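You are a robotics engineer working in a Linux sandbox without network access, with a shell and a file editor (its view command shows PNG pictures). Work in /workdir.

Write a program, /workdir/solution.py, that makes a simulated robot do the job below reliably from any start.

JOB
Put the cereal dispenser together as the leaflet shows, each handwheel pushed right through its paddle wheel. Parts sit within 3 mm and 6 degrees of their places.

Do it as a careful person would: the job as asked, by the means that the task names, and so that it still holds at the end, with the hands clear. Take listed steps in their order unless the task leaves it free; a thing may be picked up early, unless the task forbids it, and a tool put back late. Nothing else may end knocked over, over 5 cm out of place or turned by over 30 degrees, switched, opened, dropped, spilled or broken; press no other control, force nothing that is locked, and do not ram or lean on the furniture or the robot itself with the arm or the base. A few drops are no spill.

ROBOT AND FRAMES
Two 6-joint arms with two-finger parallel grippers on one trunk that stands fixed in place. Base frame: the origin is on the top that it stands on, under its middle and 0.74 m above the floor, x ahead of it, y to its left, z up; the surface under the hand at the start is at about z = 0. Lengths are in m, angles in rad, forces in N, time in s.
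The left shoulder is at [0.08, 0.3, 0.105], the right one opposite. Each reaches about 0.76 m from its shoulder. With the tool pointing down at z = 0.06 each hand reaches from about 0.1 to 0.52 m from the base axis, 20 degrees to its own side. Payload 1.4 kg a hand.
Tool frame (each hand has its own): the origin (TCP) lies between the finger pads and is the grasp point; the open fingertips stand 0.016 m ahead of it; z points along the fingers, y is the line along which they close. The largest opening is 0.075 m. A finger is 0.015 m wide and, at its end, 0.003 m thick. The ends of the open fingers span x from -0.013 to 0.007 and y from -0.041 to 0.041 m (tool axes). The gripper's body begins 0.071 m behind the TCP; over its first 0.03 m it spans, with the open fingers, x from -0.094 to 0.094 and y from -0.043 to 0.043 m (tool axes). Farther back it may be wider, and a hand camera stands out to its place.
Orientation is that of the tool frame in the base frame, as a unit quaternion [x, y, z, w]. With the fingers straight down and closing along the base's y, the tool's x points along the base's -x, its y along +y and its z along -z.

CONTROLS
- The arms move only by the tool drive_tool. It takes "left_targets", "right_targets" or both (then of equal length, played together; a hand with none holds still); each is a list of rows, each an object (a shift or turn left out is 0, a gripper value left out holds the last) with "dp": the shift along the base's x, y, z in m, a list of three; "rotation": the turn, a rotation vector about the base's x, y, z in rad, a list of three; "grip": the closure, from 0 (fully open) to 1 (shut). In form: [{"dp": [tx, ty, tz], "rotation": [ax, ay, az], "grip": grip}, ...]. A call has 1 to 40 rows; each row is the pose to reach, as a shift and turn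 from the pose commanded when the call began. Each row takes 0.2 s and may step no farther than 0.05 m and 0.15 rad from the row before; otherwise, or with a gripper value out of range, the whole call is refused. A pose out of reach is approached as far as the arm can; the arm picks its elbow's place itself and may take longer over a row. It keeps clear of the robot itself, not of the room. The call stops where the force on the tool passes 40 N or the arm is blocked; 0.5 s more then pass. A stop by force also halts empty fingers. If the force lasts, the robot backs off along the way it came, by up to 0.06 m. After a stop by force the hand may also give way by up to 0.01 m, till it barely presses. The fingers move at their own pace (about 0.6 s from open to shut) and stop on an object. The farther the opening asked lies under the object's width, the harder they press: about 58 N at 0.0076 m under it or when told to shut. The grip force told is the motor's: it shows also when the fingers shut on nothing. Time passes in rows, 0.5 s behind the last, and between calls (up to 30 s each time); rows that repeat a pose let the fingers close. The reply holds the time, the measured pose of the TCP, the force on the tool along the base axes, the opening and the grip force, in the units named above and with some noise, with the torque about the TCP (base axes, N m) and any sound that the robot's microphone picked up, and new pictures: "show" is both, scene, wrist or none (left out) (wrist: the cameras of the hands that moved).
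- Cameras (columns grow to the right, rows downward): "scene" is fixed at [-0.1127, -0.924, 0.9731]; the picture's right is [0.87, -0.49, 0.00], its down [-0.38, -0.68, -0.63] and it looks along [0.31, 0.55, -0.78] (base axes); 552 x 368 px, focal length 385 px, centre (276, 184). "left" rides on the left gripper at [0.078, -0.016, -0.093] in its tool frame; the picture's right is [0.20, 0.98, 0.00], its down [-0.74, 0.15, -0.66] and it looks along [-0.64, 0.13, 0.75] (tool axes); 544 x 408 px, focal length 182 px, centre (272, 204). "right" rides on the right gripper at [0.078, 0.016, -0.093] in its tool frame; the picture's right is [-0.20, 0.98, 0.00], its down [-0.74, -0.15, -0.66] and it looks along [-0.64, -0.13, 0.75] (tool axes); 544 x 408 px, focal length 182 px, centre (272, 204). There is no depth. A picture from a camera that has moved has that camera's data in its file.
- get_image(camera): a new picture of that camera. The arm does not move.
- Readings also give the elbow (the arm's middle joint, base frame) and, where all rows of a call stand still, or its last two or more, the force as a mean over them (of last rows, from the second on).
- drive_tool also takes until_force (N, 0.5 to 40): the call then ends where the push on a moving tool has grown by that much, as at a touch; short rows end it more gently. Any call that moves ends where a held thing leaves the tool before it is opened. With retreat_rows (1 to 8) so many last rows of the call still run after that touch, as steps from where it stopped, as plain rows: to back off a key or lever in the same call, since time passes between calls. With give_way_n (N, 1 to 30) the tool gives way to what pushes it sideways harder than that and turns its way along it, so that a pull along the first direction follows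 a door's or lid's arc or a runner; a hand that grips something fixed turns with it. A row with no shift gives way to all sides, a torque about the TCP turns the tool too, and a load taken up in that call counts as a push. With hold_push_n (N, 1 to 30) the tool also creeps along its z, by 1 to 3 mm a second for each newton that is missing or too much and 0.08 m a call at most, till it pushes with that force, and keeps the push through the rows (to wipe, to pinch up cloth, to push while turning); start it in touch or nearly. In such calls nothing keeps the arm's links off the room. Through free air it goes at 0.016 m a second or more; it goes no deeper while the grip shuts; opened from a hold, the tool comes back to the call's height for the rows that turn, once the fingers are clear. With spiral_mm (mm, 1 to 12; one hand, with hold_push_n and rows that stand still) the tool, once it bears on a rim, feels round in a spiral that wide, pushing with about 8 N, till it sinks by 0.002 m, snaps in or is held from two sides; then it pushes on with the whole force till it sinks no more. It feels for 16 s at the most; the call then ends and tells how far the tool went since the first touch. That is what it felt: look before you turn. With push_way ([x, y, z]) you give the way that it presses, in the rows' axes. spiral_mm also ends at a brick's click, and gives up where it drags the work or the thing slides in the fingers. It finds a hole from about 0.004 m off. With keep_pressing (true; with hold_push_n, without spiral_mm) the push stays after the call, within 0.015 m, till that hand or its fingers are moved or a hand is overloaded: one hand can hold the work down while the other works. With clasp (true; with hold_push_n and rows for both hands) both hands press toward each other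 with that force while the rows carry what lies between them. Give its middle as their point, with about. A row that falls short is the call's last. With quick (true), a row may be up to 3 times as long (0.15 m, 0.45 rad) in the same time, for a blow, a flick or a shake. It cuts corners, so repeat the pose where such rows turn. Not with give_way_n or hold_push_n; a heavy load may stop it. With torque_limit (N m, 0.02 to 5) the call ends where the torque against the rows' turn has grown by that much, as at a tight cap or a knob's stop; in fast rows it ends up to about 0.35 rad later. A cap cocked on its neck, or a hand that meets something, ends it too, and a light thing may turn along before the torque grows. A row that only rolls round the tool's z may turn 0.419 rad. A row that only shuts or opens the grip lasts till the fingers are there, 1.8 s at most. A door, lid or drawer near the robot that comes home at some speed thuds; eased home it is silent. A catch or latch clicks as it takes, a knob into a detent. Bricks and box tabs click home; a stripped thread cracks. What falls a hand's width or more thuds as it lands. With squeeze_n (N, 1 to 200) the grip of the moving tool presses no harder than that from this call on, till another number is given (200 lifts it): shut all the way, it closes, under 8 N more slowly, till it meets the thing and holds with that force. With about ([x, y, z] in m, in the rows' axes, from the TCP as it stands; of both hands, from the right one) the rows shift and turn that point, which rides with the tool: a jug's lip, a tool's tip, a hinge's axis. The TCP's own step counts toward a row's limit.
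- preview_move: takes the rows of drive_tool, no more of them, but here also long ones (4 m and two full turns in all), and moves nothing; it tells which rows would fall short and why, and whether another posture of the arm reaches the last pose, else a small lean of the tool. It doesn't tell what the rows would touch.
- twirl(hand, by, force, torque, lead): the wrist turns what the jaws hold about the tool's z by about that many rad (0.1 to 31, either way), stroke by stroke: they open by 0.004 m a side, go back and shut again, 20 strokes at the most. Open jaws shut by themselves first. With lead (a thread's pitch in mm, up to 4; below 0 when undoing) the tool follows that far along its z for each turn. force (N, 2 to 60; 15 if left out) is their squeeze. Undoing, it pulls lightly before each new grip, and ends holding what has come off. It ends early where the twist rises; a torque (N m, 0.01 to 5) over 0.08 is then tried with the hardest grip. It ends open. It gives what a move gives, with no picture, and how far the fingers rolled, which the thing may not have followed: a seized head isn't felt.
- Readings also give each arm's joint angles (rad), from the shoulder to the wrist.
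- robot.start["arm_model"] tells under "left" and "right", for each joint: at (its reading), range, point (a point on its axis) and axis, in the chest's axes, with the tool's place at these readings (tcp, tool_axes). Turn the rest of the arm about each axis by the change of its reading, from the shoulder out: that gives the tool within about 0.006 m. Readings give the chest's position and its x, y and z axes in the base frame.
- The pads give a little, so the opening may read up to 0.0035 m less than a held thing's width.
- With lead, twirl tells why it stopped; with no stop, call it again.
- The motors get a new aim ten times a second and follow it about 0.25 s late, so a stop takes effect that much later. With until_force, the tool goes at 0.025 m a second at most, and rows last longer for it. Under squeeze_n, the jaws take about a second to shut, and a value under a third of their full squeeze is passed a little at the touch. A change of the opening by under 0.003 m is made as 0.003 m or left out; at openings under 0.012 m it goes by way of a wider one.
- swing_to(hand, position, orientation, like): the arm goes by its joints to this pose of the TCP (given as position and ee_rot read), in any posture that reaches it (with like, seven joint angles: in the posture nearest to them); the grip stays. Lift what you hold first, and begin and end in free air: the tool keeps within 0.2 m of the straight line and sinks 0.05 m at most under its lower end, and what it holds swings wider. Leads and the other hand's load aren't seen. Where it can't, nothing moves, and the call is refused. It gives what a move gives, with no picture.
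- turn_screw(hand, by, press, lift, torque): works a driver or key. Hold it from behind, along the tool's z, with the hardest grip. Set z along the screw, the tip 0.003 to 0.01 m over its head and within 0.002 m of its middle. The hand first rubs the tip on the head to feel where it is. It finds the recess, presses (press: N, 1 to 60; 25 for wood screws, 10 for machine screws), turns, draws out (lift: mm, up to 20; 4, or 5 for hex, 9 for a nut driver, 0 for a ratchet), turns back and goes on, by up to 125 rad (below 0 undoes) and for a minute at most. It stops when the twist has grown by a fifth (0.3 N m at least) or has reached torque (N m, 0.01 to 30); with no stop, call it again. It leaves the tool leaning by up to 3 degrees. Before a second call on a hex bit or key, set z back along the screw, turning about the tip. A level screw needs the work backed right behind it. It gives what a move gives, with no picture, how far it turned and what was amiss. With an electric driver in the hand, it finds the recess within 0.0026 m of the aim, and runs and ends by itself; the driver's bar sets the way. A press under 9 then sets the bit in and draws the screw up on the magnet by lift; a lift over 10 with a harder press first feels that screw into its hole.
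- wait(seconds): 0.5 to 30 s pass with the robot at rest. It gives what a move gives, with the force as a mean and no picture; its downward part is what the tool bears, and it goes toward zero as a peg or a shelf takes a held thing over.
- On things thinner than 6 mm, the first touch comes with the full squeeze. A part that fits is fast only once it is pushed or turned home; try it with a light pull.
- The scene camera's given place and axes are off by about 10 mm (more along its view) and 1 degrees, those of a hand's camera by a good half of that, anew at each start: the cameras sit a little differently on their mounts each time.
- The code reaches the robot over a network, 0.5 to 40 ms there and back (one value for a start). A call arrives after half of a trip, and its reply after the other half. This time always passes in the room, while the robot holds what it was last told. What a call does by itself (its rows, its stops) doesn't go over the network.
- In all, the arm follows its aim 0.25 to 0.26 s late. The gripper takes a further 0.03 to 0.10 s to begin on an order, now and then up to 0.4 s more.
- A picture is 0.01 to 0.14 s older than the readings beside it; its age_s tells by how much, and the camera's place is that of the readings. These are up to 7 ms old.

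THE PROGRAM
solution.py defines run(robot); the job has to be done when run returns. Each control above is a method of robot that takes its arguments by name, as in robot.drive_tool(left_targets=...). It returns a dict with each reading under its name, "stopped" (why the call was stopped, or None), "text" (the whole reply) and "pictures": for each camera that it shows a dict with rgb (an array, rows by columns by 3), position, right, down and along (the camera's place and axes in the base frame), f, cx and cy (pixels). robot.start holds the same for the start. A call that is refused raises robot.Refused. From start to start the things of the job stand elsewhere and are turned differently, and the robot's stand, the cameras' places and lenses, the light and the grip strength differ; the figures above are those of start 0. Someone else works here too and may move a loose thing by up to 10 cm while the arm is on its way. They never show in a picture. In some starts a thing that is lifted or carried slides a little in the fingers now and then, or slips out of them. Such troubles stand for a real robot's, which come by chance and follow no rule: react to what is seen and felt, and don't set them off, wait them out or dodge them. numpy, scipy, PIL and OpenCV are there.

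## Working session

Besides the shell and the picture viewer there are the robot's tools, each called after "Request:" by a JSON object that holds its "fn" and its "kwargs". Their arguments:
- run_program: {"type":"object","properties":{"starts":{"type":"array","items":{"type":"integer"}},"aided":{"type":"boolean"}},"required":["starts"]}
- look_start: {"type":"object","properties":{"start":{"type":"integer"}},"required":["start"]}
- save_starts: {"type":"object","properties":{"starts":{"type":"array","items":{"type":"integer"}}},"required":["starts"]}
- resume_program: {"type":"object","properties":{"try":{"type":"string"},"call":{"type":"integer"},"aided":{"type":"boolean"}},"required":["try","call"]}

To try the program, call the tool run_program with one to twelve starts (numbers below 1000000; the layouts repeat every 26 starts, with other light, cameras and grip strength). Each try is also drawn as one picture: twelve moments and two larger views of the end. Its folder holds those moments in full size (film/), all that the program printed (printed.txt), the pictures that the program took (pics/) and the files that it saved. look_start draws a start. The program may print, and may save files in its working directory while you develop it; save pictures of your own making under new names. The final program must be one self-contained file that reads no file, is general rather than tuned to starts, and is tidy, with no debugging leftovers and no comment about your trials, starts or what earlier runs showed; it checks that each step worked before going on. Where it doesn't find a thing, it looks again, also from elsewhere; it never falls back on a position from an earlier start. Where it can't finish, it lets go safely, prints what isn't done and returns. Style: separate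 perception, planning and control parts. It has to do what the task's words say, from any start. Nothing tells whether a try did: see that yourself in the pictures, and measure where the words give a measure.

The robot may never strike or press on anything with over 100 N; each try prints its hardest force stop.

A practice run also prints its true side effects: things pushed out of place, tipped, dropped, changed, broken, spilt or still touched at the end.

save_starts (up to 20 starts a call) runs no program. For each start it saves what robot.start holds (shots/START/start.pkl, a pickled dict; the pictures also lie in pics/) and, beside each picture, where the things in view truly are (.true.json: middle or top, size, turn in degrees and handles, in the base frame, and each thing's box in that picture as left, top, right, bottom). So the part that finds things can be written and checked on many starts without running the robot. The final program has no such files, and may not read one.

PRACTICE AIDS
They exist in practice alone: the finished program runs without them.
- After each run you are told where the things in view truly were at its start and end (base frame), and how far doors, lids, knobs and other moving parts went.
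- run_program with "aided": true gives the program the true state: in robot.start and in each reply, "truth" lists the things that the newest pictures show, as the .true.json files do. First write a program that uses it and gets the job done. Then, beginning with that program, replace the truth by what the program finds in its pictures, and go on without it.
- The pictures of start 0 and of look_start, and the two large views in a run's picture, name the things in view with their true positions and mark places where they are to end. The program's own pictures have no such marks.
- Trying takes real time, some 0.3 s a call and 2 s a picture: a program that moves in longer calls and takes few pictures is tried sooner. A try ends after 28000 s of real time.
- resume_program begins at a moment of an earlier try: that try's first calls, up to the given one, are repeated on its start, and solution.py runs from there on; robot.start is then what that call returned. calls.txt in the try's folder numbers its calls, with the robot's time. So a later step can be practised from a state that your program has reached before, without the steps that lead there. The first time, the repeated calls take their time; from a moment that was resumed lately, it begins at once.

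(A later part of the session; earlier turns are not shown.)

```bash
cd /workdir; cat src/k_plan.py
```

```text
# ======================================================================================
# Planning: how to hold a part
# ======================================================================================

LEAST_GAP, LEAST_ROOM, LIFT = 5 * MM, 0.06, 0.025 * UP


class Place:
    """A pose for a part, with the way along which it comes out and the parts that it sits on or in."""

    def __init__(self, pose, way=LIFT, supports=()):
        self.pose, self.way, self.supports = pose, way, tuple(supports)


class Hold:
    """A way for a hand to hold a part at a place. The empty hand comes and goes by the shift back."""

    def __init__(self, hand, grasp, place, tool, back, cost):
        self.hand, self.grasp, self.place, self.tool, self.back, self.cost = hand, grasp, place, tool, back, cost


def reaches(world, hand, kind, place, grasps, taking):
    """The tool poses of each grasp's variants at a place (or a stack of them), and how awkward each is."""
    slants = kind.slants if taking and not place.supports else np.zeros(1)
    tips = at(z=14) @ turned(rot_x(slants)) @ at(z=-14)
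    variants = kind.symmetries[:, None] @ np.array([g.pose for g in grasps])[:, None, None] @ tips
    tools = place.pose[..., None, None, None, :, :] @ variants
    q, lifted = (joints_for(hand, pose) for pose in (tools, shifted(tools, place.way)))
    spare = np.minimum(world.tools[hand].spare(q), world.tools[hand].spare(lifted))
    costs = (np.array([g.cost for g in grasps])[:, None, None] + np.abs(slants) / (8 * DEG)
             + 2 * ramp(spare, 0.25, LEAST_ROOM) ** 2 + 0.6 * (q[..., 4] - np.pi / 2) ** 2 + 0.05 * q[..., 5] ** 2)
    for failed, gravity in world.setbacks:
        unlike = (apart(tools, failed.tool) / 0.03) ** 2 + (angle_between(tools, failed.tool) / (20 * DEG)) ** 2
        costs += (failed.hand == hand) * gravity * np.exp(-unlike)
    costs[(spare < LEAST_ROOM * min(grasps[0].margins, world.caution)) | (tools[..., 2, 2] > -0.2)] = np.inf
    return tools.reshape(tools.shape[:-4] + (-1, 4, 4)), costs.reshape(costs.shape[:-2] + (-1,))


def holds(world, hand, part, place, room, grasps, taking):
    """The best hold for each of the grasps that the hand can use at a place. The room has the part there."""
    found = {}
    if not grasps:
        return found
    tools, costs = reaches(world, hand, part.kind, place, grasps, taking)
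    openings = np.array([g.opening if taking else g.release() for g in grasps])
    top = carry(place.pose, part.kind.skin)[:, 2].max()
    for opening in set(openings):
        which, variant = np.nonzero(np.isfinite(costs) & (openings == opening)[:, None])
        if not len(which):
            continue
        tool, body = tools[which, variant], Body(world.tools[hand], room, opening)
        rise = np.maximum(top - carry(tool, [[0, 0, 0.016]])[:, :, 2], 0) + 0.012
        backs = [rise * UP, rise * tool[:, :3, 2] / np.minimum(tool[:, 2:3, 2], -0.5)]
        if part.kind.tipped(place.pose):
            backs.append(0 * rise + 0.04 * place.pose[:3, 2] + 0.015 * UP)
        for back in backs:
            q = joints_for(hand, np.stack([shifted(tool, shift) for shift in (0, back / 2, back, place.way / 2, place.way)]))
            gap = body.clearance(q.reshape(-1, 6), (part,) + place.supports).reshape(5, -1).min(0)
            spare = body.spare(q[2])
            total = costs[which, variant] + 3 * ramp(gap, 0.012, LEAST_GAP) ** 2 + ramp(spare, 0.15, 0.03)
            for k in np.flatnonzero((gap > LEAST_GAP * min(grasps[0].margins, world.caution)) & (spare > 0.03)):
                grasp = grasps[which[k]]
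                if grasp not in found or total[k] < found[grasp].cost:
                    found[grasp] = Hold(hand, grasp, place, tool[k], back[k], total[k])
    return found


# ======================================================================================
# Planning: the leaflet's steps, and what to move next
# ======================================================================================

GENTLY, FIRMLY = ((2.2, 2.5), (3.4, 2.5), (4.6, 2.5)), ((2, 5), (3.5, 8), (5, 11))
PUSH_OPENING, STAND_OFF = 9 * MM, 36 * MM


class Seat:
    """Where a part belongs on its support. It comes in against the way, engaging over the last depth of it.

    Till it is snug, the hand feels round in spirals, each with a radius and an aim beyond the seat; a part that has
    none is set between rails. The hand lets go if no more than the slack is left. A leaning tool aims ahead by the
    lead, as it sags under a load and gives way when it presses. All is in millimetres. As a part may perch on the
    rim of a shallow seat, it takes two views to tell that it sits right there.
    """

    def __init__(self, part, support, local, way, depth, feels=GENTLY, snug=3.0, slack=4.0, lead=0.0):
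        self.part, self.support, self.local = part, support, local
        self.way, self.depth, self.feels = (np.array(size) * MM for size in (way, depth, feels))
        self.snug, self.slack, self.lead = snug * MM, slack * MM, lead * MM
        self.shallow, self.sideways, self.railed = depth < 10, way[1] != 0, not feels
        self.views, self.attempts, self.sound = 1 + (self.shallow and not self.railed), 0, False
        self.play = spread((1, 1, 0.4), (0.4, 15 if "wheel" in part.name else 0.4, 0.07 / part.kind.radius))

    def taken(self):
        return self.support is None or self.part.parent is self.support.part

    def upset(self):
        """Whether the support has been pushed out of true, as a light one is by a shaft that misses its hole."""
        return self.sideways and self.support.part.belied

    def pose(self, site=None):
        """The pose as the parts under it stand now, or with the stand at another site."""
        if self.support is None:
            return self.part.pose() if site is None else site
        real = site is None and self.support.taken()
        return (self.support.part.pose() if real else self.support.pose(site)) @ self.local

    def direction(self):
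        return self.pose()[:3, :3] @ unit(self.way)

    def pose_at(self, gap):
        return shifted(self.pose(), gap * self.direction())

    def stages(self):
        """Gaps to reach in turn, past the rim and home, each with its feels and the shortfalls that are snug and enough."""
        beyond, snug, enough = np.array((4, 1.2, 3) if self.shallow else (7, 2.8, 3.5)) * MM
        return (self.depth - beyond, self.feels[:3 - self.sideways], snug, enough), (0.0, self.feels, self.snug, self.slack)

    def across(self, radii, angles):
        """Shifts across the way."""
        return np.stack([radii * np.cos(angles), radii * np.sin(angles)], -1) @ np.linalg.svd(self.direction()[None])[2][1:]

    def next_aim(self):
        """Where to try next: the middle now and then, else each side in turn. A shaft aims high, as its hole can only rise."""
        self.attempts += 1
        radius, rise = np.array((1.5, 0.6) if self.sideways else (2.4, 0)) * MM
        return self.across((self.attempts % 4 != 1) * radius, 2.3 * self.attempts) + rise * UP

    def spiral(self, middle, inner, outer):
        """Poses that go once round a pose, ever wider and back to it; on a shallow seat they turn to and fro as well."""
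        count = int(3.5 * (inner + outer) / (1.5 * MM)) + 2
        shifts = self.across(np.r_[np.linspace(inner, outer, count), outer / 2, 0], np.r_[np.linspace(0, 7, count), 7.5, 0])
        wiggles = self.shallow * 3 * DEG * np.r_[np.sin(0.9 * np.arange(count + 1)), 0]
        return shifted(middle @ turned(rot_z(wiggles)), shifts)

    def off_centre(self):
        """How far the play of the parts under it has shifted the seat sideways."""
        return (self.pose() - self.pose(self.place().supports[-1].pose()))[:3, 3] * [1, 1, 0]

    def misfit(self, gap):
        """How far the part's leading end is off its pose at that gap: across the way at most, and along it."""
        skin, along = self.part.kind.skin, self.direction()
        heights = skin @ unit(self.way)
        leading = skin[heights < heights.min() + 8 * MM]
        errors = carry(self.part.pose(), leading) - carry(self.pose_at(gap), leading)
        return norm(errors - np.outer(errors @ along, along)).max(), (np.mean(errors @ along) + np.max(errors @ along)) / 2

    def fault(self):
        """How far the part sits off its seat, as a share of what can be told from a fit; a wheel may have any spin."""
        error = offset(self.local, self.part.local)
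        error[4] *= "wheel" not in self.part.name
        error[:2] *= 0.6 if self.shallow else 1
        perched = self.misfit(0.0)[1] / (0.5 * self.depth) if self.shallow else 0.0
        return max(norm(error[:3]) / (3 * MM), norm(error[3:]) / (6 * DEG), perched)

    def place(self, site=None):
        pose, supports, seat = self.pose(site), [], self.support
        while seat:
            supports, seat = supports + [seat.part], seat.support
        return Place(pose, pose[:3, :3] @ self.way, supports)


def touching(hand, seat, tools):
    """Shifts tool poses along a handwheel's axis till the nearly shut fingers just touch its knob."""
    balls, face = gripper_balls(hand, PUSH_OPENING)[:FINGER_COUNT], KNOB_FACE * MM
    x, y, z = np.moveaxis(carry(inverse(seat.pose()) @ tools, balls[:, :3]), -1, 0)
    deepest = np.max(y + balls[:, 3], -1, where=np.hypot(x, z) < KNOB_RADIUS * MM + balls[:, 3] / 2, initial=face)
    return shifted(tools, (deepest - face)[..., None] * seat.direction())


def leaflet_seats(world):
    """The seats in the leaflet's order; the stand's x runs from its orange label to its green one."""
    def twins(name):
        return sorted(world.named(name), key=lambda part: carry(inverse(stand.part.pose()), part.middle())[0])

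    def coloured(name):
        return world.named("orange " + name) + world.named("green " + name)

    stand = Seat(world.named("stand")[0], None, at(), (0, 0, 0), 0)
    tray = Seat(world.named("tray")[0], stand, at(z=16), (0, 0, 20), 5, (), 3, 8)
    bridge = Seat(world.named("bridge")[0], stand, at(z=116), (0, 0, 29), 20)
    chutes = [Seat(part, bridge, at(x, 0, -10), (0, 0, 25), 16) for part, x in zip(twins("chute"), (-WINDOW_X, WINDOW_X))]
    paddles = [Seat(part, chute, at(z=51), (0, 0, 42), 22) for part, chute in zip(twins("paddle wheel"), chutes)]
    wheels = [Seat(part, chute, at(0, -10.3, HOLE_Z), (0, -70, 0), 61, FIRMLY, 2.0)
              for part, chute in zip(coloured("handwheel"), chutes)]
    hoppers = [Seat(part, chute, at(z=60), (0, 0, 17), 6, GENTLY, 2.5, 3, 2.5) for part, chute in zip(twins("hopper"), chutes)]
    lids = [Seat(part, hopper, at(z=123), (0, 0, 16), 7, GENTLY, 2.5, 3, -2.5) for part, hopper in zip(coloured("lid"), hoppers)]
    return [tray, bridge] + chutes + paddles + wheels + hoppers + lids


class Move:
    """Taking a part and putting it on its seat or, with none, on the table, where the onward hold takes it again."""

    def __init__(self, part, take, put, seat=None, onward=None):
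        self.part, self.take, self.put, self.seat, self.onward = part, take, put, seat, onward
        self.cost = take.cost + put.cost


PARKED = {"left": posture("left", 65 * DEG, np.array(0.25), np.array(0.23), 25 * DEG),
          "right": posture("right", -95 * DEG, np.array(0.3), np.array(0.23), 25 * DEG)}
SITES = frame(np.mgrid[0.28:0.345:0.015, -0.34:-0.11:0.02, 0:1].reshape(3, -1, 1).transpose(1, 2, 0),
              rot_z(np.array([-98, -90, -82]) * DEG)).reshape(-1, 4, 4)
LOOKOUTS = np.array([  # distance from the shoulder's axis, height, pitch
    (140, 180, 15), (200, 200, 20), (280, 190, 10), (360, 190, 10), (250, 300, 40), (350, 300, 35), (280, 380, 60)]) * [MM, MM, DEG]
TABLE_SPOTS = np.mgrid[0.1:0.45:0.02, -0.8:0.38:0.02, 0:1].reshape(3, -1, 1).transpose(1, 2, 0)
UNREACHABLE, MOST_MOVES, SPACING = 12.0, 4, 0.016


def other(hand):
    return "left" if hand == "right" else "right"


def present_body(world, hand, opening=0.0):
    """An arm, with what it holds, in the room as it is now."""
    tool, idle = world.tools[hand], world.tools[other(hand)]
    room = Room(world.layout(), world.rests + arm_boxes(idle.hand, idle.joints()))
    load = [carry(part.local, part.kind.skin) for part in world.known() if part.parent is tool]
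    return Body(tool, room, max(opening, tool.opening), *load)


class Planner:
    def __init__(self, world):
        self.world, self.seats = world, leaflet_seats(world)
        self.stand = self.seats[0].support.part
        self.site = self.reviewed = None

    def open_seats(self):
        return [seat for seat in self.seats if not seat.taken()]

    def room(self, layout, hand):
        return Room(layout, self.world.rests + arm_boxes(other(hand), PARKED[other(hand)]))

    def holds(self, part, place, layout, taking, grasps=None):
        """For each hand, the best hold for each grasp."""
        return {hand: holds(self.world, hand, part, place, self.room({**layout, part: place.pose}, hand),
                            list(part.kind.grasps if grasps is None else grasps[hand]), taking) for hand in SIDES}

    def source(self, part, layout):
        """Where a part is. One that hangs in its seat has to come out by the seat's way, and the stand is not lifted."""
        if part is self.stand:
            return Place(layout[part], 0 * UP)
        for seat in self.seats:
            place = seat.place()
            if seat.part.kind is part.kind and seat.support.taken() and apart(place.pose, layout[part]) < seat.depth + 0.02:
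                return Place(layout[part], place.way, place.supports)
        return Place(layout[part])

    def present_hold(self, part):
        """How a part is held now, in the form in which holds are planned."""
        grasp = Grasp(inverse(part.local), part.grasp.width, part.grasp.opening, margins=0.4)
        hold = Hold(part.parent.hand, grasp, Place(part.pose()), part.parent.pose(), 0 * UP, 0.0)
        return {hold.hand: {grasp: hold}, other(hold.hand): {}}

    def as_held(self, move):
        """The hold at the end of a move, now that the part is in the fingers, or None if it is not possible."""
        place = move.seat.place() if move.seat else move.put.place
        puts = self.holds(move.part, place, self.world.layout(), False, self.present_hold(move.part))
        return next(iter(puts[move.put.hand].values()), None)

    def pushes(self, seat):
        """The hands and tool poses with which a seated handwheel can be pushed, the best first."""
        layout, outward, ranked = self.world.layout(), seat.direction(), []
        tools = seat.pose() @ at(0, KNOB_FACE + 5) @ turned(Rotation.random(3000, np.random.default_rng(0)).as_matrix()) @ at(z=-10)
        tools = tools[(tools[:, :3, 2] @ outward < 0) & (tools[:, 2, 2] < -0.1)]
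        for hand, tool in self.world.tools.items():
            body = Body(tool, self.room({p: pose for p, pose in layout.items() if p is not seat.part}, hand), PUSH_OPENING)
            touches = touching(hand, seat, tools)
< truncated lines 269-294 >
        if part.held():
            takes = self.present_hold(part)
            puts = self.holds(part, goal, layout, False, takes)
            return [Move(part, takes[hand][grasp], put, seat) for hand in SIDES for grasp, put in puts[hand].items()]
        puts = self.holds(part, goal, layout, False)
        takes = self.holds(part, self.source(part, layout), layout, True, puts)
        moves = [Move(part, take, puts[hand][grasp], seat) for hand in SIDES for grasp, take in takes[hand].items()]
        return sorted(moves, key=lambda move: move.cost)

    def layout_before(self, seat, layout, site=None):
        """How things will stand when it is this seat's turn."""
        earlier = self.seats[:self.seats.index(seat)]
        moved = {} if site is None else {self.stand: site}
        return {**layout, **moved, **{s.part: s.pose(site) for s in earlier if site is not None or not s.taken()}}

    def spots(self, part, layout, keep_free):
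        """Poses in which the part can lie on the table, and a cost for how near they are to other things.

        Parts that are left out of the layout could be cleared away, at a cost.
        """
        kind = part.kind
        lies = kind.lies[:1] + [kind.nearest_lie(part.pose())] * int(kind.tipped(part.pose()))
        step = (10 if kind.radius > 0.1 else 22.5) * DEG
        poses = np.concatenate([frame(TABLE_SPOTS, rot_z(kind.headings(lie, step))).reshape(-1, 4, 4) @ lie for lie in lies])
        fixed = [box for hand in SIDES for box in arm_boxes(hand, PARKED[hand])]
        room = Room({p: pose for p, pose in layout.items() if p is not part}, self.world.rests + fixed + keep_free)
        gaps = room.floor_gaps(carry(poses, kind.skin)).min(1)
        poses, costs = poses[gaps > SPACING], 2.5 * ramp(gaps[gaps > SPACING], 0.06, SPACING) ** 2
        for p, pose in self.world.layout().items():
            if p not in layout and p is not part:
                costs += 2 * (Room({p: pose}, []).floor_gaps(carry(poses, kind.skin)).min(1) < SPACING + 0.01)
        return poses, costs

    def keep_free(self, part):
        """The table around the stand, where no part is to be set down; tall ones keep farther off."""
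        margin = 45 if part.kind.middle[2] > 0.05 else 5
        here, site = self.stand.pose(), self.seats[0].support.pose(self.site)
        return [(here @ at(z=10), (145, 67, 10)), (site @ at(0, -margin, 10), (140 + margin, 62 + 2 * margin, 10))]

    def rough_costs(self, part, poses, partners, taking):
        """The least cost at each pose, by reach alone, of a hold together with its partner at the other end."""
        best = np.full(len(poses), np.inf)
        for hand, paired in partners.items():
            grasps = sorted(paired, key=lambda grasp: paired[grasp].cost)[:10]
            near = np.flatnonzero(norm((poses[:, :3, 3] - arm_root(hand))[:, :2]) < 0.62)
            for rows in np.array_split(near, len(near) // 200 + 1) if grasps and len(near) else []:
                costs = reaches(self.world, hand, part.kind, Place(poses[rows]), grasps, taking)[1].min(-1)
                best[rows] = np.minimum(best[rows], (costs + [paired[g].cost for g in grasps]).min(-1))
        return best

    def set_aside(self, seat, layout, keep_free=()):
        """Moves that lay a part on the table where it can be taken to its seat from, the best first."""
        part = seat.part
        if part.times_moved >= MOST_MOVES and not part.held():
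            return []
        source = Place(part.pose()) if part.held() else self.source(part, layout)
        takes = self.present_hold(part) if part.held() else self.holds(part, source, layout, True)
        later = self.layout_before(seat, layout, self.site)
        finals = self.holds(part, seat.place(self.site), later, False)
        poses, costs = self.spots(part, layout, self.keep_free(part) + list(keep_free))
        costs += 2 * apart(poses, source.pose) + 2 * apart(poses, seat.pose(self.site))
        costs[(apart(poses, source.pose) < 0.03) & (angle_between(poses, source.pose) < 15 * DEG) & (not part.held())] = np.inf
        totals = costs + self.rough_costs(part, poses, takes, False)
        totals[np.isfinite(totals)] += self.rough_costs(part, poses[np.isfinite(totals)], finals, True)
        moves = []
        for _ in range(120):
            k = np.argmin(totals) if len(totals) else None
            if k is None or totals[k] > min([move.cost + 0.3 for move in moves], default=1e9):
                break
            totals[(apart(poses, poses[k]) < 0.03) & (angle_between(poses, poses[k]) < 12 * DEG)] += 0.5
            totals[k], spot = np.inf, Place(poses[k])
            again = self.holds(part, spot, later, True, finals)
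            onward = min((Move(part, hold, finals[hand][grasp]) for hand in SIDES for grasp, hold in again[hand].items()),
                         key=lambda move: move.cost, default=None)
            for hand, puts in self.holds(part, spot, layout, False, takes).items() if onward else []:
                for grasp, put in puts.items():
                    moves.append(Move(part, takes[hand][grasp], put, onward=onward.take))
                    moves[-1].cost += onward.cost + costs[k]
        return sorted(moves, key=lambda move: move.cost)

    def lay_down(self, part):
        """Moves that only get a held part safely onto the table."""
        layout, takes = self.world.layout(), self.present_hold(part)
        poses, costs = self.spots(part, layout, [])
        costs += 3 * apart(poses, part.pose()) + self.rough_costs(part, poses, takes, False)
        for pose in poses[np.argsort(costs)[:40]]:
            for hand, puts in self.holds(part, Place(pose), layout, False, takes).items():
                yield from (Move(part, takes[hand][grasp], put) for grasp, put in puts.items())

    def site_cost(self, site, takers, bound=np.inf):
        """How awkward the rest of the job is with the stand at this site; a part may have to change hands first."""
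        total = 0.0
        for seat in self.open_seats()[::-1]:
            if total < bound:
                found = self.holds(seat.part, seat.place(site), self.layout_before(seat, {}, site), False)
                total += min([hold.cost + 6 * max(hold.cost - 1.2, 0) + 2.5 * (hand not in takers[seat])
                              for hand in SIDES for hold in found[hand].values()] + [UNREACHABLE])
        return total

    def in_the_way(self, site, layout):
        """The seats whose parts lie where the stand would pass on its way to the site."""
        sweep = Room({}, [(blend(self.stand.pose(), site, share) @ at(z=10), (140, 62, 10)) for share in (0.3, 0.65, 1.0)])
        return [seat for seat in self.open_seats() if seat.part in layout
                and sweep.gaps(carry(layout[seat.part], seat.part.kind.skin) * [1, 1, 0]).min() < 0.012]

    def choose_site(self, layout):
        """Where the stand should be for the hands to work on it with ease, or None if it may as well stay."""
        here = self.stand.pose()
        takers = {seat: [hand for hand, found in self.holds(seat.part, Place(seat.part.pose()), {}, True).items() if found]
                  for seat in self.open_seats()}
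        least, best = self.site_cost(here, takers) - 2.5, None
        sites = SITES[Room({}, self.world.rests).floor_gaps(carry(SITES, self.stand.kind.skin)).min(1) > 0.012]
        efforts = [20 * apart(site, here) + 6 * angle_between(site, here) + 2 * len(self.in_the_way(site, layout)) for site in sites]
        for k in np.argsort(efforts)[:60]:
            cost = efforts[k] + self.site_cost(sites[k], takers, least - efforts[k] - 1)
            if cost < least - 1:
                least, best = cost + 0.7, sites[k]
        return best

    def shift_stand(self, layout):
        """Moves that bring the stand to a handy site, or clear its way there."""
        here = self.stand.pose()
        is_at = lambda pose: pose is not None and apart(here, pose) < 0.015 and angle_between(here, pose) < 5 * DEG
        if self.stand.times_moved >= MOST_MOVES:
            self.site = None
        elif not is_at(self.reviewed):
            self.reviewed, self.site = here, self.choose_site(layout)
        if self.site is not None and not is_at(self.site):
            blockers, slide = self.in_the_way(self.site, layout), Place(self.site, 0 * UP)
            for seat in blockers:
                yield from self.set_aside(seat, layout)[:3]
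            if blockers:
                yield from self.make_way(self.set_aside(blockers[0], self.bare(blockers[0].part)))
            else:
                yield from self.direct(self.stand, slide, layout)[:4]
                yield from self.make_way(self.direct(self.stand, slide, self.bare(self.stand)))
        self.site = None

    def bare(self, part):
        """The layout without the loose parts but this one."""
        loose = [seat.part for seat in self.open_seats() if seat.part is not part]
        return {p: pose for p, pose in self.world.layout().items() if p not in loose}

    def hinders(self, other, move):
        """Whether a loose part keeps a move from being made."""
        layout = {**self.bare(move.part), other: other.pose()}
        gap = Room({other: other.pose()}, []).floor_gaps(carry(move.put.place.pose, move.part.kind.skin)).min()
        return (move.onward and gap < SPACING + 0.002) or not all(
            holds(self.world, hold.hand, move.part, hold.place, self.room({**layout, move.part: hold.place.pose}, hold.hand),
                  [hold.grasp], hold is not move.put) for hold in (move.take, move.put, move.onward) if hold)

    def make_way(self, wanted):
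        """Moves that clear away what hinders one of the wanted moves, the one that is least hindered first."""
        layout = self.world.layout()
        hindered = [([seat for seat in self.open_seats() if seat.part in layout and seat.part is not move.part
                      and self.hinders(seat.part, move)], move) for move in wanted[:10]]
        for seats, move in sorted(hindered, key=lambda entry: len(entry[0]) + 9 * (not entry[0]))[:3]:
            half = np.abs(move.part.kind.skin).max(0) / MM + 60
            for seat in seats:
                yield from self.set_aside(seat, layout, [(hold.place.pose, half) for hold in (move.take, move.put)])[:2]

    def will_be_blocked(self, seat, layout):
        """Whether the growing dispenser would keep the hands from a part that is needed later."""
        later = self.layout_before(seat, layout)
        if self.direct(seat.part, seat.place(), later):
            return False
        takes = self.holds(seat.part, self.source(seat.part, layout), later, True)
        return min([hold.cost for hand in SIDES for hold in takes[hand].values()], default=UNREACHABLE) > 3.5

    def moves(self):
        """What could be moved next, the best first."""
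        layout, seats = self.world.layout(), self.open_seats()
        first = seats[0]
        for seat in seats:
            if seat.part.held():
                if seat is first and self.stand.known and not seat.upset():
                    yield from (move for move in self.direct(seat.part, seat.place(), layout, seat) if move.put.cost < 5)
                yield from self.set_aside(seat, layout)[:8]
                yield from self.lay_down(seat.part)
                return
        if not (first.part.known and self.stand.known):
            return
        yield from self.shift_stand(layout)
        for seat in seats[1:]:
            if seat.part.known and self.will_be_blocked(seat, layout):
                yield from self.set_aside(seat, layout)[:3]
        direct = self.direct(first.part, first.place(), layout, first)
        yield from (move for move in direct if move.cost < 6)
        yield from sorted(self.set_aside(first, layout) + direct, key=lambda move: move.cost + 2 * (move.seat is None))[:8]
        bare = self.bare(first.part)
        yield from self.make_way(self.direct(first.part, first.place(), bare, first))
        yield from self.make_way(self.set_aside(first, bare))

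    def has_routes(self, move):
        part, tool, layout = move.part, self.world.tools[move.put.hand], self.world.layout()
        joints = lambda hold, shift: joints_for(tool.hand, shifted(hold.tool, shift))
        goal = joints(move.put, move.put.place.way)
        if part.held():
            return Route(present_body(self.world, tool.hand), tool.joints(), goal).find() is not None
        empty = Body(tool, self.room(layout, tool.hand), move.take.grasp.opening)
        laden = Body(tool, self.room({p: pose for p, pose in layout.items() if p is not part}, tool.hand), move.take.grasp.width,
                     carry(inverse(move.take.tool) @ move.take.place.pose, part.kind.skin))
        return ((part is self.stand or Route(laden, joints(move.take, move.take.place.way), goal).find(rounds=1) is not None)
                and Route(empty, PARKED[tool.hand], joints(move.take, move.take.back)).find(rounds=1) is not None)

    def next_move(self):
        """The best move that the arms find their way for; with none at the usual margins, narrower ones are tried."""
        for self.world.caution in (1.0, 0.45):
            for move in filter(self.has_routes, islice(self.moves(), 40)):
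                return move
        return None


def showing(world, hand, poses, points):
    """How well, from 0 to 1, each of some points shows to a hand's camera past the open fingers, from each tool pose."""
    mount, balls = world.cameras[hand].local, gripper_balls(hand, WIDEST)[:FINGER_COUNT + 11]
    seen, centres = carry(inverse(poses @ mount), points), carry(inverse(mount), balls[:, :3])
    hidden = np.any(unit(seen) @ unit(centres).T > np.cos((balls[:, 3] + 6 * MM) / norm(centres)), -1)
    return ramp(unit(seen)[..., 2], 0.6, 0.85) * np.minimum(0.25 / norm(seen), 1) * ~hidden


def lookouts(world, points, weights, visited):
    """Hands and tool poses from which to look at weighted points, the best first; what has been looked at counts less."""
    ranked = []
    for hand, pose in visited:
        weights = weights * (1 - 0.8 * showing(world, hand, pose, points))
    for hand, tool in world.tools.items():
        body = Body(tool, Room(world.layout(), arm_boxes(other(hand), PARKED[other(hand)])), WIDEST)
        q = np.concatenate([posture(hand, azimuth * DEG, *LOOKOUTS.T) for azimuth in range(-110, 111, 15)])
        q = np.concatenate([q + [0, 0, 0, 0, lean, roll] for lean, roll in ((0, 0), (0, -1.2), (0, 1.2), (-0.5, 0), (0.5, 0))])
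        poses = tool_pose(hand, q[(tool.spare(q) > 0.1) & (body.clearance(q) > 0.03)])
        merits = showing(world, hand, poses, points) ** 2 @ weights
        for earlier_hand, earlier in visited:
            merits *= ramp(apart(poses @ world.cameras[hand].local, earlier @ world.cameras[earlier_hand].local), -0.02, 0.2)
        ranked += [(merit, hand, pose) for merit, pose in zip(merits, poses)]
    return sorted(ranked, key=lambda entry: -entry[0])
```

```bash
cd /workdir; cat src/d_parts.py
```

```text
# ======================================================================================
# The parts: how they look, lie and may be held
# ======================================================================================

def turns(rotate, count):
    return turned(rotate(np.arange(count) * 2 * np.pi / count))


class Grasp:
    """The tool's pose in a part's axes, with the width gripped and the opening to come in with.

    A grasp that is only planned keeps the full margins; one that has been made needs just a share of them.
    """

    def __init__(self, pose, width, opening, cost=0.0, margins=1.0):
        self.pose, self.width, self.opening, self.cost, self.margins = pose, width, opening, cost, margins

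    def release(self):
        return min(self.opening, self.width + 13 * MM)


def pinches(spot, depth, width, opening, leans, best_lean=0, cost=0.0):
    """Grasps that close along the spot's y, with the fingertips that far below it, at each lean."""
    tip = np.array([(6, 0, 16), (-3, 0, 16), (-11, 0, 11), (-29, 0, -11), (-65, 0, -51)])
    found = []
    for lean in leans:
        rotation = rot_y(-lean * DEG) @ FINGERS_DOWN
        height = -depth - (tip @ rotation.T)[:, 2].min()
        back = -(rotation @ [-1, 0, 16 - min(depth / 2, 8)])[0]
        found.append(Grasp(spot @ at(back, 0, height, rotation), width * MM, opening * MM, cost + ((lean - best_lean) / 40) ** 2))
    return found


class Kind:
    """What alike parts share.

    Lies are the poses in which such a part rests on the table, the usual one first; marks are spots of a known colour.
    The fingers may come at it slanted sideways by one of the slants; it then tips up as they close.
    """

    def __init__(self, shape, symmetries, lies, grasps, marks=None, slants=(0,)):
        self.shape, self.symmetries, self.lies, self.grasps = shape, symmetries, lies, grasps
        self.slants, self.skin = np.array(slants) * DEG, shape.skin()
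        corners = shape.triangles.reshape(-1, 3)
        self.middle = (corners.min(0) + corners.max(0)) / 2
        self.radius = norm(corners - self.middle).max()
        self.marks = marks or [(shape.colour, self.middle)]

    def nearest_lie(self, pose):
        lies = np.concatenate([lie @ self.symmetries for lie in self.lies])
        return lies[np.argmax(lies[:, 2, :3] @ pose[2, :3])]

    def level(self, pose):
        """The resting pose nearest to a pose."""
        lie = self.nearest_lie(pose)
        turn = pose[:3, :3] @ lie[:3, :3].T
        flat = rot_z(np.arctan2(turn[1, 0] - turn[0, 1], turn[0, 0] + turn[1, 1]))
        return frame(np.r_[pose[:2, 3], lie[2, 3]], flat @ lie[:3, :3])

    def tipped(self, pose):
        return np.max((self.lies[0] @ self.symmetries)[:, 2, :3] @ pose[2, :3]) < 0.7

    def headings(self, lie, step):
        """The turns on the table that make a difference to a part that lies like this."""
        alike = np.sum((lie @ self.symmetries @ inverse(lie))[:, 2, 2] > 0.999)
        return np.arange(0, 2 * np.pi / alike - 1e-6, step)


ACROSS = turned(rot_z(np.pi / 2))
WINDOW_X, PIN_X, HOLE_Z, KNOB_RADIUS, KNOB_FACE = 60, 128, 51, 17, -42.3


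def stand_kind():
    s = Shape("steel")
    s.block(139.7, 62.1, 3.7, 16, bevel=2.8)
    s.keep_clear(140, 62, 0, 20)
    for side in (-1, 1):
        s.block(8.6, 29, 16, 109.4, at(side * PIN_X), caps=(0, 1), unseen=(0,), bevel=0.8)
        s.loft([(circle(4.9, 12), 109.4), (circle(4.9, 12), 130)], at(side * PIN_X), caps=(0, 1), round_sides=True,
               unseen=(0,), bevel=2)
        s.block(89.4, 1.35, 16, 19.8, at(0, side * 43), caps=(0, 1))
        s.block(1.35, 29.4, 16, 19.8, at(side * 103), caps=(0, 1))
        s.block(27.9, 6.3, 5.1, 16.15, at(side * WINDOW_X, -56), colour="green" if side > 0 else "orange")
        s.keep_clear(8.5, 28.5, 18, 110, side * PIN_X)
        s.keep_clear(5, 5, 110, 130, side * PIN_X)
    grasps = [g for side in (-1, 1) for turn in turns(rot_z, 2)
              for g in pinches(at(side * PIN_X, 0, 109.5) @ ACROSS @ turn, 35, 17.2, 45, range(-30, 51, 10))]
    marks = [("orange", np.array([-WINDOW_X, -56, 16]) * MM), ("green", np.array([WINDOW_X, -56, 16]) * MM)]
    return Kind(s, turns(rot_z, 1), [at()], grasps, marks)


def tray_kind():
    s = Shape("black")
    outer, inner = square(100, 39.9, 7.1), square(97.6, 37.5, 4.7)
    s.loft([(outer, 0), (outer, 20), (inner, 20), (inner, 2.5)], round_sides=True, soft=(0, 1, 2), unseen=(3,), bevel=(7.5, 1.1, 1.1, 0))
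    s.keep_clear(100, 40, 0, 2.5)
    s.keep_walls_clear(100, 40, 2.5, 20)
    grasps = [g for turn in turns(rot_z, 2) for x in (0, -15, 15, -45, 45)
              for g in pinches(at(x, 38.8, 20) @ turn, 10.5, 2.5, 30, range(-40, 41, 10), 0, (x / 30) ** 2)]
    grasps += [g for turn in turns(rot_z, 2)
               for g in pinches(at(98.5, 0, 20) @ ACROSS @ turn, 10.5, 2.5, 30, range(-30, 41, 10), 0, 1.5)]
    return Kind(s, turns(rot_z, 2), [at()], grasps, slants=(0, -8, 8, -16, 16))


def bridge_kind():
    s = Shape("black")
    edge = [(-140, -22), (-96, -22), (-96, -36), (-24, -36), (-24, -18), (24, -18), (24, -36), (96, -36), (96, -22), (140, -22)]
    outline = np.array(edge + [(-x, -y) for x, y in edge])
    s.loft([(outline, -5.8), (outline, 5.8)], solid=False)
    for facing in (-1, 1):
        s.plate(24, 18, 6 * facing, facing=facing)
        for side in (-1, 1):
            s.plate(22, 22, 6 * facing, at(side * 118), facing)
            s.mark(circle(5.5, 12), at(side * PIN_X, 0, 6 * facing, rot_x((1 - facing) * np.pi / 2)))
            for bar in (-1, 1):
                s.plate(36, 6.9, 6 * facing, at(side * WINDOW_X, bar * 29.1), facing)
                s.plate(6.9, 22.2, 6 * facing, at(side * WINDOW_X + bar * 29.1), facing)
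    for side in (-1, 1):
        s.loft([(square(22.2, 22.2), 5.8), (square(22.2, 22.2), -5.8)], at(side * WINDOW_X), caps=(1, -1), solid=False)
        s.keep_clear(36, 36, -6, 6, side * WINDOW_X)
        s.keep_clear(22, 22, -6, 6, side * 118)
    s.keep_clear(24, 18, -6, 6)
    symmetries = np.concatenate([turns(rot_z, 2), turns(rot_z, 2) @ turned(rot_x(np.pi))])
    return Kind(s, symmetries, [at(z=6)], pinches(at(z=6), 10.5, 36, 58, range(-30, 31, 10), -10),
                slants=(0, -6, 6, -12, 12))


def chute_kind():
    s = Shape("white")
    outer, inner, spout, bore = square(29, 29, 3.7), square(25.9, 25.9, 0.5), square(20.4, 20.4, 1), square(17.5, 17.5, 0.5)
    s.loft([(spout, 0), (spout, 16), (outer, 16), (outer, 66), (inner, 66), (inner, 26), (bore, 16), (bore, 0)],
           caps=(0, 0), round_sides=True, unseen=(1, 5, 6))
    for side in (-1, 1):
        s.mark(circle(4.5, 12), at(0, side * 29, HOLE_Z, rot_x(-side * np.pi / 2)))
    s.keep_walls_clear(29, 29, 16, 66)
    s.keep_clear(21, 21, 0, 16)
    grasps = [g for turn in turns(rot_z, 4)[:2] for g in pinches(at(z=66) @ turn, 22, 58, 75, [*range(-60, 61, 10), 90], 5)]
    grasps += [g for turn in turns(rot_z, 4)[:2] for flip in turns(rot_z, 2)
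               for g in pinches(turn @ at(0, 27.5, 66) @ flip, 14, 3.1, 28, range(-20, 21, 10), 0, 2.0)]
    on_side = at(0, 33, 29, rot_x(90 * DEG))
    return Kind(s, turns(rot_z, 2), [at(), on_side, on_side @ ACROSS], grasps)


def paddle_kind():
    s = Shape("red")
    s.loft([(circle(7.3, 12), -25.3), (circle(7.3, 12), 25.3)], ALONG_Y, round_sides=True)
    for turn in turns(rot_z, 6):
        s.block(6.75, 1.1, -19.25, 19.25, ALONG_Y @ turn @ at(14.05))
    for side in (-1, 1):
        s.mark(circle(4.4, 12), at(0, side * 25.3, 0, rot_x(-side * np.pi / 2)))
    s.keep_clear(12, 25, -19, 19)
    s.keep_clear(21, 19, -3, 3)
    symmetries = np.concatenate([turns(rot_y, 6), turns(rot_y, 6) @ turned(rot_z(np.pi))])
    return Kind(s, symmetries, [at(z=18.7), at(0, 0, 26, rot_x(63 * DEG))],
                pinches(at(z=18.5) @ ACROSS, 11, 22.7, 40, range(-40, 51, 10), 0))


def handwheel_kind(colour):
    s = Shape(colour)
    s.loft([(circle(KNOB_RADIUS), KNOB_FACE), (circle(KNOB_RADIUS), -21.4)], ALONG_Y, round_sides=True, bevel=2.6)
    s.loft([(circle(7, 12), -21.4), (circle(7, 12), -18.7)], ALONG_Y, caps=(0, 1), round_sides=True, unseen=(0,))
    s.loft([(circle(4.07, 12), -18.7), (circle(4.07, 12), 39), (circle(2.7, 12), 42.5)], ALONG_Y, caps=(0, 1),
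           round_sides=True, soft=(1, 2), colour="steel")
    s.keep_clear(15, 11, -15, 15, 0, -32)
    s.keep_clear(4, 32, -4, 4, 0, 10.5)
    grasps = [g for turn in turns(rot_z, 2)
              for g in pinches(at(0, -34, 5) @ ACROSS @ turn, 11, 34.4, 56, range(-30, 51, 10), 0)]
    lies = [at(z=KNOB_RADIUS), at(0, 0, -KNOB_FACE, rot_x(90 * DEG))]
    return Kind(s, turns(rot_y, 24), lies, grasps, [(colour, np.array([0, -32, 0]) * MM)])


def hopper_kind():
    s = Shape("haze", clear=True)
    s.loft([(square(half, half), z) for half, z in ((25.5, 0), (25.5, 11.8), (47.5, 39.5), (47.5, 130), (44.6, 130))], caps=(0, 0))
    s.keep_walls_clear(47.5, 47.5, 30, 130)
    s.keep_clear(28, 28, 0, 30)
    grasps = [g for turn in turns(rot_z, 2) for g in pinches(at(0, 46, 130) @ turn, 24, 2, 30, range(-50, 51, 10), 20)]
    return Kind(s, turns(rot_z, 4), [at(), at(0, 65, 47.5, rot_x(90 * DEG))], grasps)


def lid_kind(colour):
    s = Shape(colour)
    plug = square(43.7, 43.7, 3.4)
    s.loft([(plug, 0), (plug, 8.4)], round_sides=True, unseen=(1,), bevel=(1.8, 0))
    s.block(48.3, 48.3, 8.4, 11.1, bevel=0.3)
    s.loft([(circle(9.2), 11.1), (circle(9.5), 23.5), (circle(11.8), 28.2), (circle(11.8), 32)], caps=(0, 1), round_sides=True,
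           soft=(1, 2), bevel=(0, 0, 0, 0.8))
    s.keep_clear(48.5, 48.5, 0, 10)
    s.keep_clear(9, 9, 10, 32)
    grasps = [g for turn in turns(rot_z, 24)[:6] for g in pinches(at(z=32) @ turn, 17, 22, 48, range(-50, 51, 10), 20)]
    return Kind(s, turns(rot_z, 4), [at()], grasps, [(colour, np.array([0, 0, 11]) * MM)])


def finger_shape(hand, opening):
    """The fingers as their camera sees them; the carriage and the body only hide."""
    s, half = Shape("finger"), opening / MM / 2
    for side in (-1, 1):
        root = -67 if side == -SIDES[hand] else -61.5
        rings = [(np.array([(6, 0.3), (6, thick), (6 - wide, thick), (6 - wide, hollow)]) + [0, half], z)
                 for z, wide, thick, hollow in ((root, 85, 23.3, 3.2), (-50.5, 71, 23.8, 3.2), (-10.6, 35.4, 7.3, 0.8),
                                                (11, 16.7, 3.3, 0), (16, 8.9, 2.4, -0.2))]
        s.loft([((ring * [1, side])[::side], z) for ring, z in rings], round_sides=True, soft=(4,), unseen=(0, 1, 2, 3))
    count = len(s.edges)
    s.block(8, 20, -80, -60.5, at(-2, -SIDES[hand] * (half - 17)))
    s.block(20, 14, -80, -60, at(-70, SIDES[hand] * (half + 10)))
    s.block(47, 49, -100, -70, at(-44))
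    s.edges, s.outline_only = s.edges[:count], s.outline_only[:count]
    return s
```

```bash
cd /workdir; for d in old/src053 old/src058 old/src060 old/src068; do echo "== $d"; sed -n '/^def hopper_kind/,/^def lid_kind/p' $d/d_parts.py | grep -n "grasp\|pinch\|neck"; done; grep -l "FOUND hopper.*tilt 9[0-9]\|FOUND hopper.*tilt 8[0-9]" runs/*/log.txt; ls tools; cat tools/dev.py | head -150
```

```text
== old/src053
6:    grasps = [g for turn in turns(rot_z, 2) for g in pinches(at(0, 46, 130) @ turn, 24, 2, 30, range(-50, 51, 10), 20)]
7:    grasps += pinches(at(25, 0, 5, rot_y(90 * DEG)) @ at(rotation=rot_z(np.pi)), 34, 51, 72, (0,), cost=3.0)
8:    return Kind(s, turns(rot_z, 4), [at(), at(0, 65, 47.5, rot_x(90 * DEG))], grasps)
== old/src058
6:    grasps = [g for turn in turns(rot_z, 2) for g in pinches(at(0, 46, 130) @ turn, 24, 2, 30, range(-50, 51, 10), 20)]
7:    grasps += pinches(at(25, 0, 5, rot_y(90 * DEG)) @ at(rotation=rot_z(np.pi)), 34, 51, 72, (0,), cost=3.0)
8:    return Kind(s, turns(rot_z, 4), [at(), at(0, 65, 47.5, rot_x(90 * DEG))], grasps)
== old/src060
6:    grasps = [g for turn in turns(rot_z, 2) for g in pinches(at(0, 46, 130) @ turn, 24, 2, 30, range(-50, 51, 10), 20)]
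7:    grasps += pinches(at(25, 0, 5, rot_y(90 * DEG)) @ at(rotation=rot_z(np.pi)), 34, 51, 72, (0,), cost=3.0)
8:    return Kind(s, turns(rot_z, 4), [at(), at(0, 65, 47.5, rot_x(90 * DEG))], grasps)
== old/src068
6:    grasps = [g for turn in turns(rot_z, 2) for g in pinches(at(0, 46, 130) @ turn, 24, 2, 30, range(-50, 51, 10), 20)]
7:    return Kind(s, turns(rot_z, 4), [at(), at(0, 65, 47.5, rot_x(90 * DEG))], grasps)
runs/027_start11/log.txt
runs/045_start13/log.txt
runs/045_start24/log.txt
runs/045_start6/log.txt
runs/071_start350/log.txt
__pycache__
ba.py
bed.py
bias.py
build.py
cap_exp.py
cp.py
dbg.py
dev.py
devs.py
devsol.py
dim.json
dims.py
drop_exp.py
ed.py
endb.py
fing.py
hb2.py
hb3.py
hbias.py
hist.py
hstat.py
hw.py
hw2.py
hw3.py
hw4.py
hw5.py
hwp.py
ins.py
kin0.py
lay.py
lg
lib0.py
meas.py
models.py
mont.py
mv.py
mvs.py
nest_exp.py
plansim.py
raw.py
refine.py
refine2.py
rel.py
relook.py
replay.py
sitemap.py
sm
sol.py
stepwise
stg.py
t1.py
t2.py
t271.py
tipsim.py
tr.py
trs.py
vfs.py
views.py
zoom.py
"""Dev harness: exec'd by solution.py. Logs calls, pictures and checkpoints."""
import os
os.environ['OMP_NUM_THREADS']='1'; os.environ['OPENBLAS_NUM_THREADS']='1'
import sys,pickle,time,json,io,types,copy
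sys.path.insert(0,'/workdir/tools')
exec(open('/workdir/tools/dbg.py').read())
import sol
class Rec:
    def __init__(s,robot,n=0): s.r=robot; s.n=n; s.start=robot.start; s.Refused=robot.Refused; s.truth={}; s.T=None; s.t=0; s.last=None
    def __getattr__(s,k):
        if k.startswith('__'): raise AttributeError(k)
        f=getattr(s.r,k)
        def g(**kw):
            r=f(**kw); s.n+=1; s.t=r.get('t',s.t); s.last=r
            if r.get('truth') and r.get('pictures'): s.T=r['truth']
            if k=='drive_tool':
                with open('moves.pkl','ab') as o: pickle.dump((s.n,kw,{a:b for a,b in r.items() if a not in('pictures','truth')}),o)
                if r['stopped'] or 'short' in r['text'] or 'sound' in r['text'].lower(): log('  TEXT',r['stopped'],' | '.join([l for l in r['text'].split('\n') if not l.startswith(('left_','right_','chest','t:','truth','left joints','right joints'))][:3]))
            return r
        return g
REC=None
World.caution=1.0; Part.sightings=Part.credit=Part.holes_seen=Part.times_moved=0; Part.fallen=Part.belied=Part.suspect=False; Part.home=property(lambda s:s.__dict__.get('home',s.local),lambda s,v:s.__dict__.__setitem__('home',v)); Part.grasp=None; Grasp.margins=1.0
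def log(*a):
    with open('log.txt','a') as o: print('%3d %5.0f'%(REC.n,REC.t),*a,file=o)
class P(pickle.Pickler):
    def persistent_id(s,o):
        if isinstance(o,Rec): return 'robot'
        if isinstance(o,Kind): return 'kind:'+KN[id(o)]
KN={}
KINDS={}
def kinds():
    if not KINDS:
        KINDS.update({'stand':stand_kind(),'tray':tray_kind(),'bridge':bridge_kind(),'chute':chute_kind(),'paddle wheel':paddle_kind(),'hopper':hopper_kind()})
        for c in('orange','green'): KINDS[c+' handwheel']=handwheel_kind(c); KINDS[c+' lid']=lid_kind(c)
    return KINDS
class U(pickle.Unpickler):
    def persistent_load(s,p): return REC if p=='robot' else kinds()[p[5:]]
def dumps(o,world):
    KN.update({id(p.kind):p.name for p in world.parts}); b=io.BytesIO(); P(b).dump(o); return b.getvalue()
def loads(b):
    o=U(io.BytesIO(b)).load()
    if isinstance(o,tuple): o[0].__dict__.setdefault('bare_spots',[])
    if isinstance(o,Job):
        o.world.setbacks=[x if isinstance(x,tuple) else (x,1.8) for x in o.world.__dict__.get('setbacks',[])]
        if hasattr(o,'arms'):
            o.hands={}
            for n,a in o.__dict__.pop('arms').items():
                h=o.hands[n]=Hand.__new__(Hand); h.__dict__.update(world=o.world,eyes=o.eyes,name=n,arm=a,tool=a.tool,gripped=None); a.__dict__.setdefault('vigour',np.ones(6))
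        o.__dict__.setdefault('shaken',[]); o.__dict__.setdefault('impasses',0)
        if o.planner:
            o.world.__dict__.setdefault('bare_spots',[])
            for a,b in zip(o.planner.seats,leaflet_seats(o.world)): a.__dict__.update({k:v for k,v in b.__dict__.items() if k not in("part","support") and not(k=='sound' and hasattr(a,k))})
    return o
def checkpoint(job,tag=''):
    for h in job.hands.values(): h.arm.reply={k:v for k,v in h.arm.reply.items() if k!='pictures'}
    v=job.eyes.views; job.eyes.views={}
    open('cp_%d.pkl'%REC.n,'wb').write(dumps(job,job.world)); log('CHECKPOINT',tag); job.eyes.views=v
def short(p): return ''.join(w[:2] for w in p.name.split())
def true_of(p,W):
    T=getattr(REC,'T',None)
    if not T: return None
    REC.truth.update({t['name']:t for t in T if 'stand' in t['name']}); st=REC.truth.get('dispenser stand'); c=[t for t in T if TN.get(t['name'])==p.name]
    if not c or not st: return None
    S=frame((*st['centre'][:2],0),rot_z(st['yaw']*DEG)); m=carry(inverse(W.named('stand')[0].pose()),p.middle())
    t=min(c,key=lambda t:norm(carry(inverse(S),np.array(t['centre']))-m))
    return carry(inverse(S),np.array(t['centre'])),t,st,m
def truth(p,W):
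    r=true_of(p,W)
    if r is None: return ''
    x,t,st,m=r
    return 'T %s yaw %d tilt %d z %s bel %s st %s'%((x/MM).round(1),t['yaw']-st['yaw'],t['tilt'],t['foot_top_z'],((m-x)/MM).round(0),st['centre'][:2])
def wrap(cls,name,after=None,before=None):
    f=getattr(cls,name)
    def g(self,*a,**k):
        if before: before(self,*a,**k)
        r=f(self,*a,**k)
        if after: after(self,r,*a,**k)
        return r
    setattr(cls,name,g)
class Enough(Exception): pass
sol.print=lambda *a,**k: None if str(a[0]).startswith('Trying') else print(*a,**k)
def hook(steps):
    study=Eyes.study
    def study2(self,camera,picture,watched=()):
        T=getattr(REC,'T',None) if REC.n else REC.start.get('truth')
        with open('look_%d_%s.pkl'%(REC.n,camera),'wb') as o: o.write(dumps((self.world,camera,{**picture,'rgb':cv2.imencode('.png',picture['rgb'])[1]},list(watched),T),self.world))
        t=time.time(); tried={}; fol=Sight.follow; known=set(self.world.known())
        def fol2(s,part,w):
            f=fol(s,part,w); tried[part]=f; return f
        Sight.follow=fol2
        try: s=study(self,camera,picture,watched)
        finally: Sight.follow=fol
        out=''
        for p in self.world.parts:
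            f=s.fits.get(p) or tried.get(p)
            if f is not None and (p in watched or f is not tried.get(p) or (p not in s.fits and p.misses)):
                out+=' %s%s %.2f/%d'%('!' if p not in s.fits else '+' if f is not tried.get(p) else '',short(p),f.support,f.size)
            if self.robot is not None and self.world.rests and (p in known)!=p.known: log('FOUND' if p.known else 'LOST',p.name,camera,(p.middle()/MM).round(),truth(p,self.world))
        log(' look',camera,out)
        return s
    Eyes.study=study2
    def gl(self,r,targets,*a,**k):
        e=offset(targets[-1],self.tool.pose()); R=targets[-1][:3,:3]
        log('  glide err',(R@e[:3]/MM).round(1),(R@e[3:]/DEG).round(1),'F',self.reply[self.hand+'_contact_force'])
    wrap(Arm,'glide',gl); wrap(Arm,'haul',gl)
    wrap(Arm,'grip',lambda self,r,o:log('  grip %.0f -> %.1f'%(o/MM,self.tool.opening/MM)))
    wrap(Seat,'misfit',lambda self,r,gap:log('   misfit@%.0f %.1f %.1f'%(gap/MM,r[0]/MM,r[1]/MM),(offset(self.pose_at(gap),self.part.pose())/spread(1,1)).round(1)))
    wrap(Arm,'sweep',lambda self,r,p:log('  circle',len(p),'F',self.reply[self.hand+'_contact_force']))
    wrap(Job,'verify',None,lambda self,seat,shown:log('  verify',short(seat.part),shown,'%.2f'%seat.fault()))
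    def done(self,r,m):
        p=m.part; log('  DONE',p.name,(offset(m.seat.local,p.local)/spread(1,1)).round(1) if m.seat and p.parent else '',truth(p,self.world))
    def mv(self,m):
        REC.move=m; log('MOVE',m.part.name,m.take.hand,'%.1f'%m.cost,'seat' if m.seat else m.put.place.pose[:2,3],joints_for(m.take.hand,m.take.tool)/DEG//1,joints_for(m.put.hand,m.put.tool)/DEG//1,'plan %.0fs'%(time.process_time()-REC.t0))
    wrap(Job,'carry_out',done,mv)
    def st(self):
        checkpoint(self); REC.t0=time.process_time(); REC.steps=getattr(REC,'steps',0)+1 if 'steps' in REC.__dict__ else 1
        if REC.steps>steps: raise Enough()
    wrap(Job,'step',None,st)
    wrap(Hand,'push_again',lambda self,r,seat,hold:log('  PUSHED',seat.part.name),lambda self,seat,hold:log('PUSH',seat.part.name,self.name,joints_for(self.name,hold)/DEG//1))
    def rec(self):
        m=REC.__dict__.get('move'); log('TROUBLE',sys.exc_info()[1],truth(m.part,self.world) if m else '')
    wrap(Job,'recover',None,rec)
def dev_run(robot,resume=None,steps=99):
    global REC
    hook(steps); REC=Rec(robot,resume[1] if resume else 0)
    if resume:
        job=loads(open(min(glob.glob('/workdir/runs/%s*/cp_%d.pkl'%resume),key=len),'rb').read()); Job.survey=lambda s:None
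        job.eyes.views={h:View(pickle.load(open('/workdir/shots/0/start.pkl','rb'))['pictures'][h]) for h in SIDES}
    else: job=Job(REC)
    try:
        try: job.assemble(); log('FINISHED')
        except (DeadEnd,Trouble,robot.Refused) as r: log('STOPPING',r)
        job.finish(); job.eyes.look('scene')
        for s in job.planner.seats if job.planner else ():
            r=true_of(s.part,job.world)
            if r is not None:
                want=carry(s.pose(at()),s.part.kind.middle); log('END',short(s.part),((r[0]-want)/MM).round(1),'yaw',(r[1]['yaw']-r[2]['yaw']+45)%90-45,'tilt',r[1]['tilt'],'bel %.2f'%(s.fault() if s.taken() else 9))
    except Enough: pass
```

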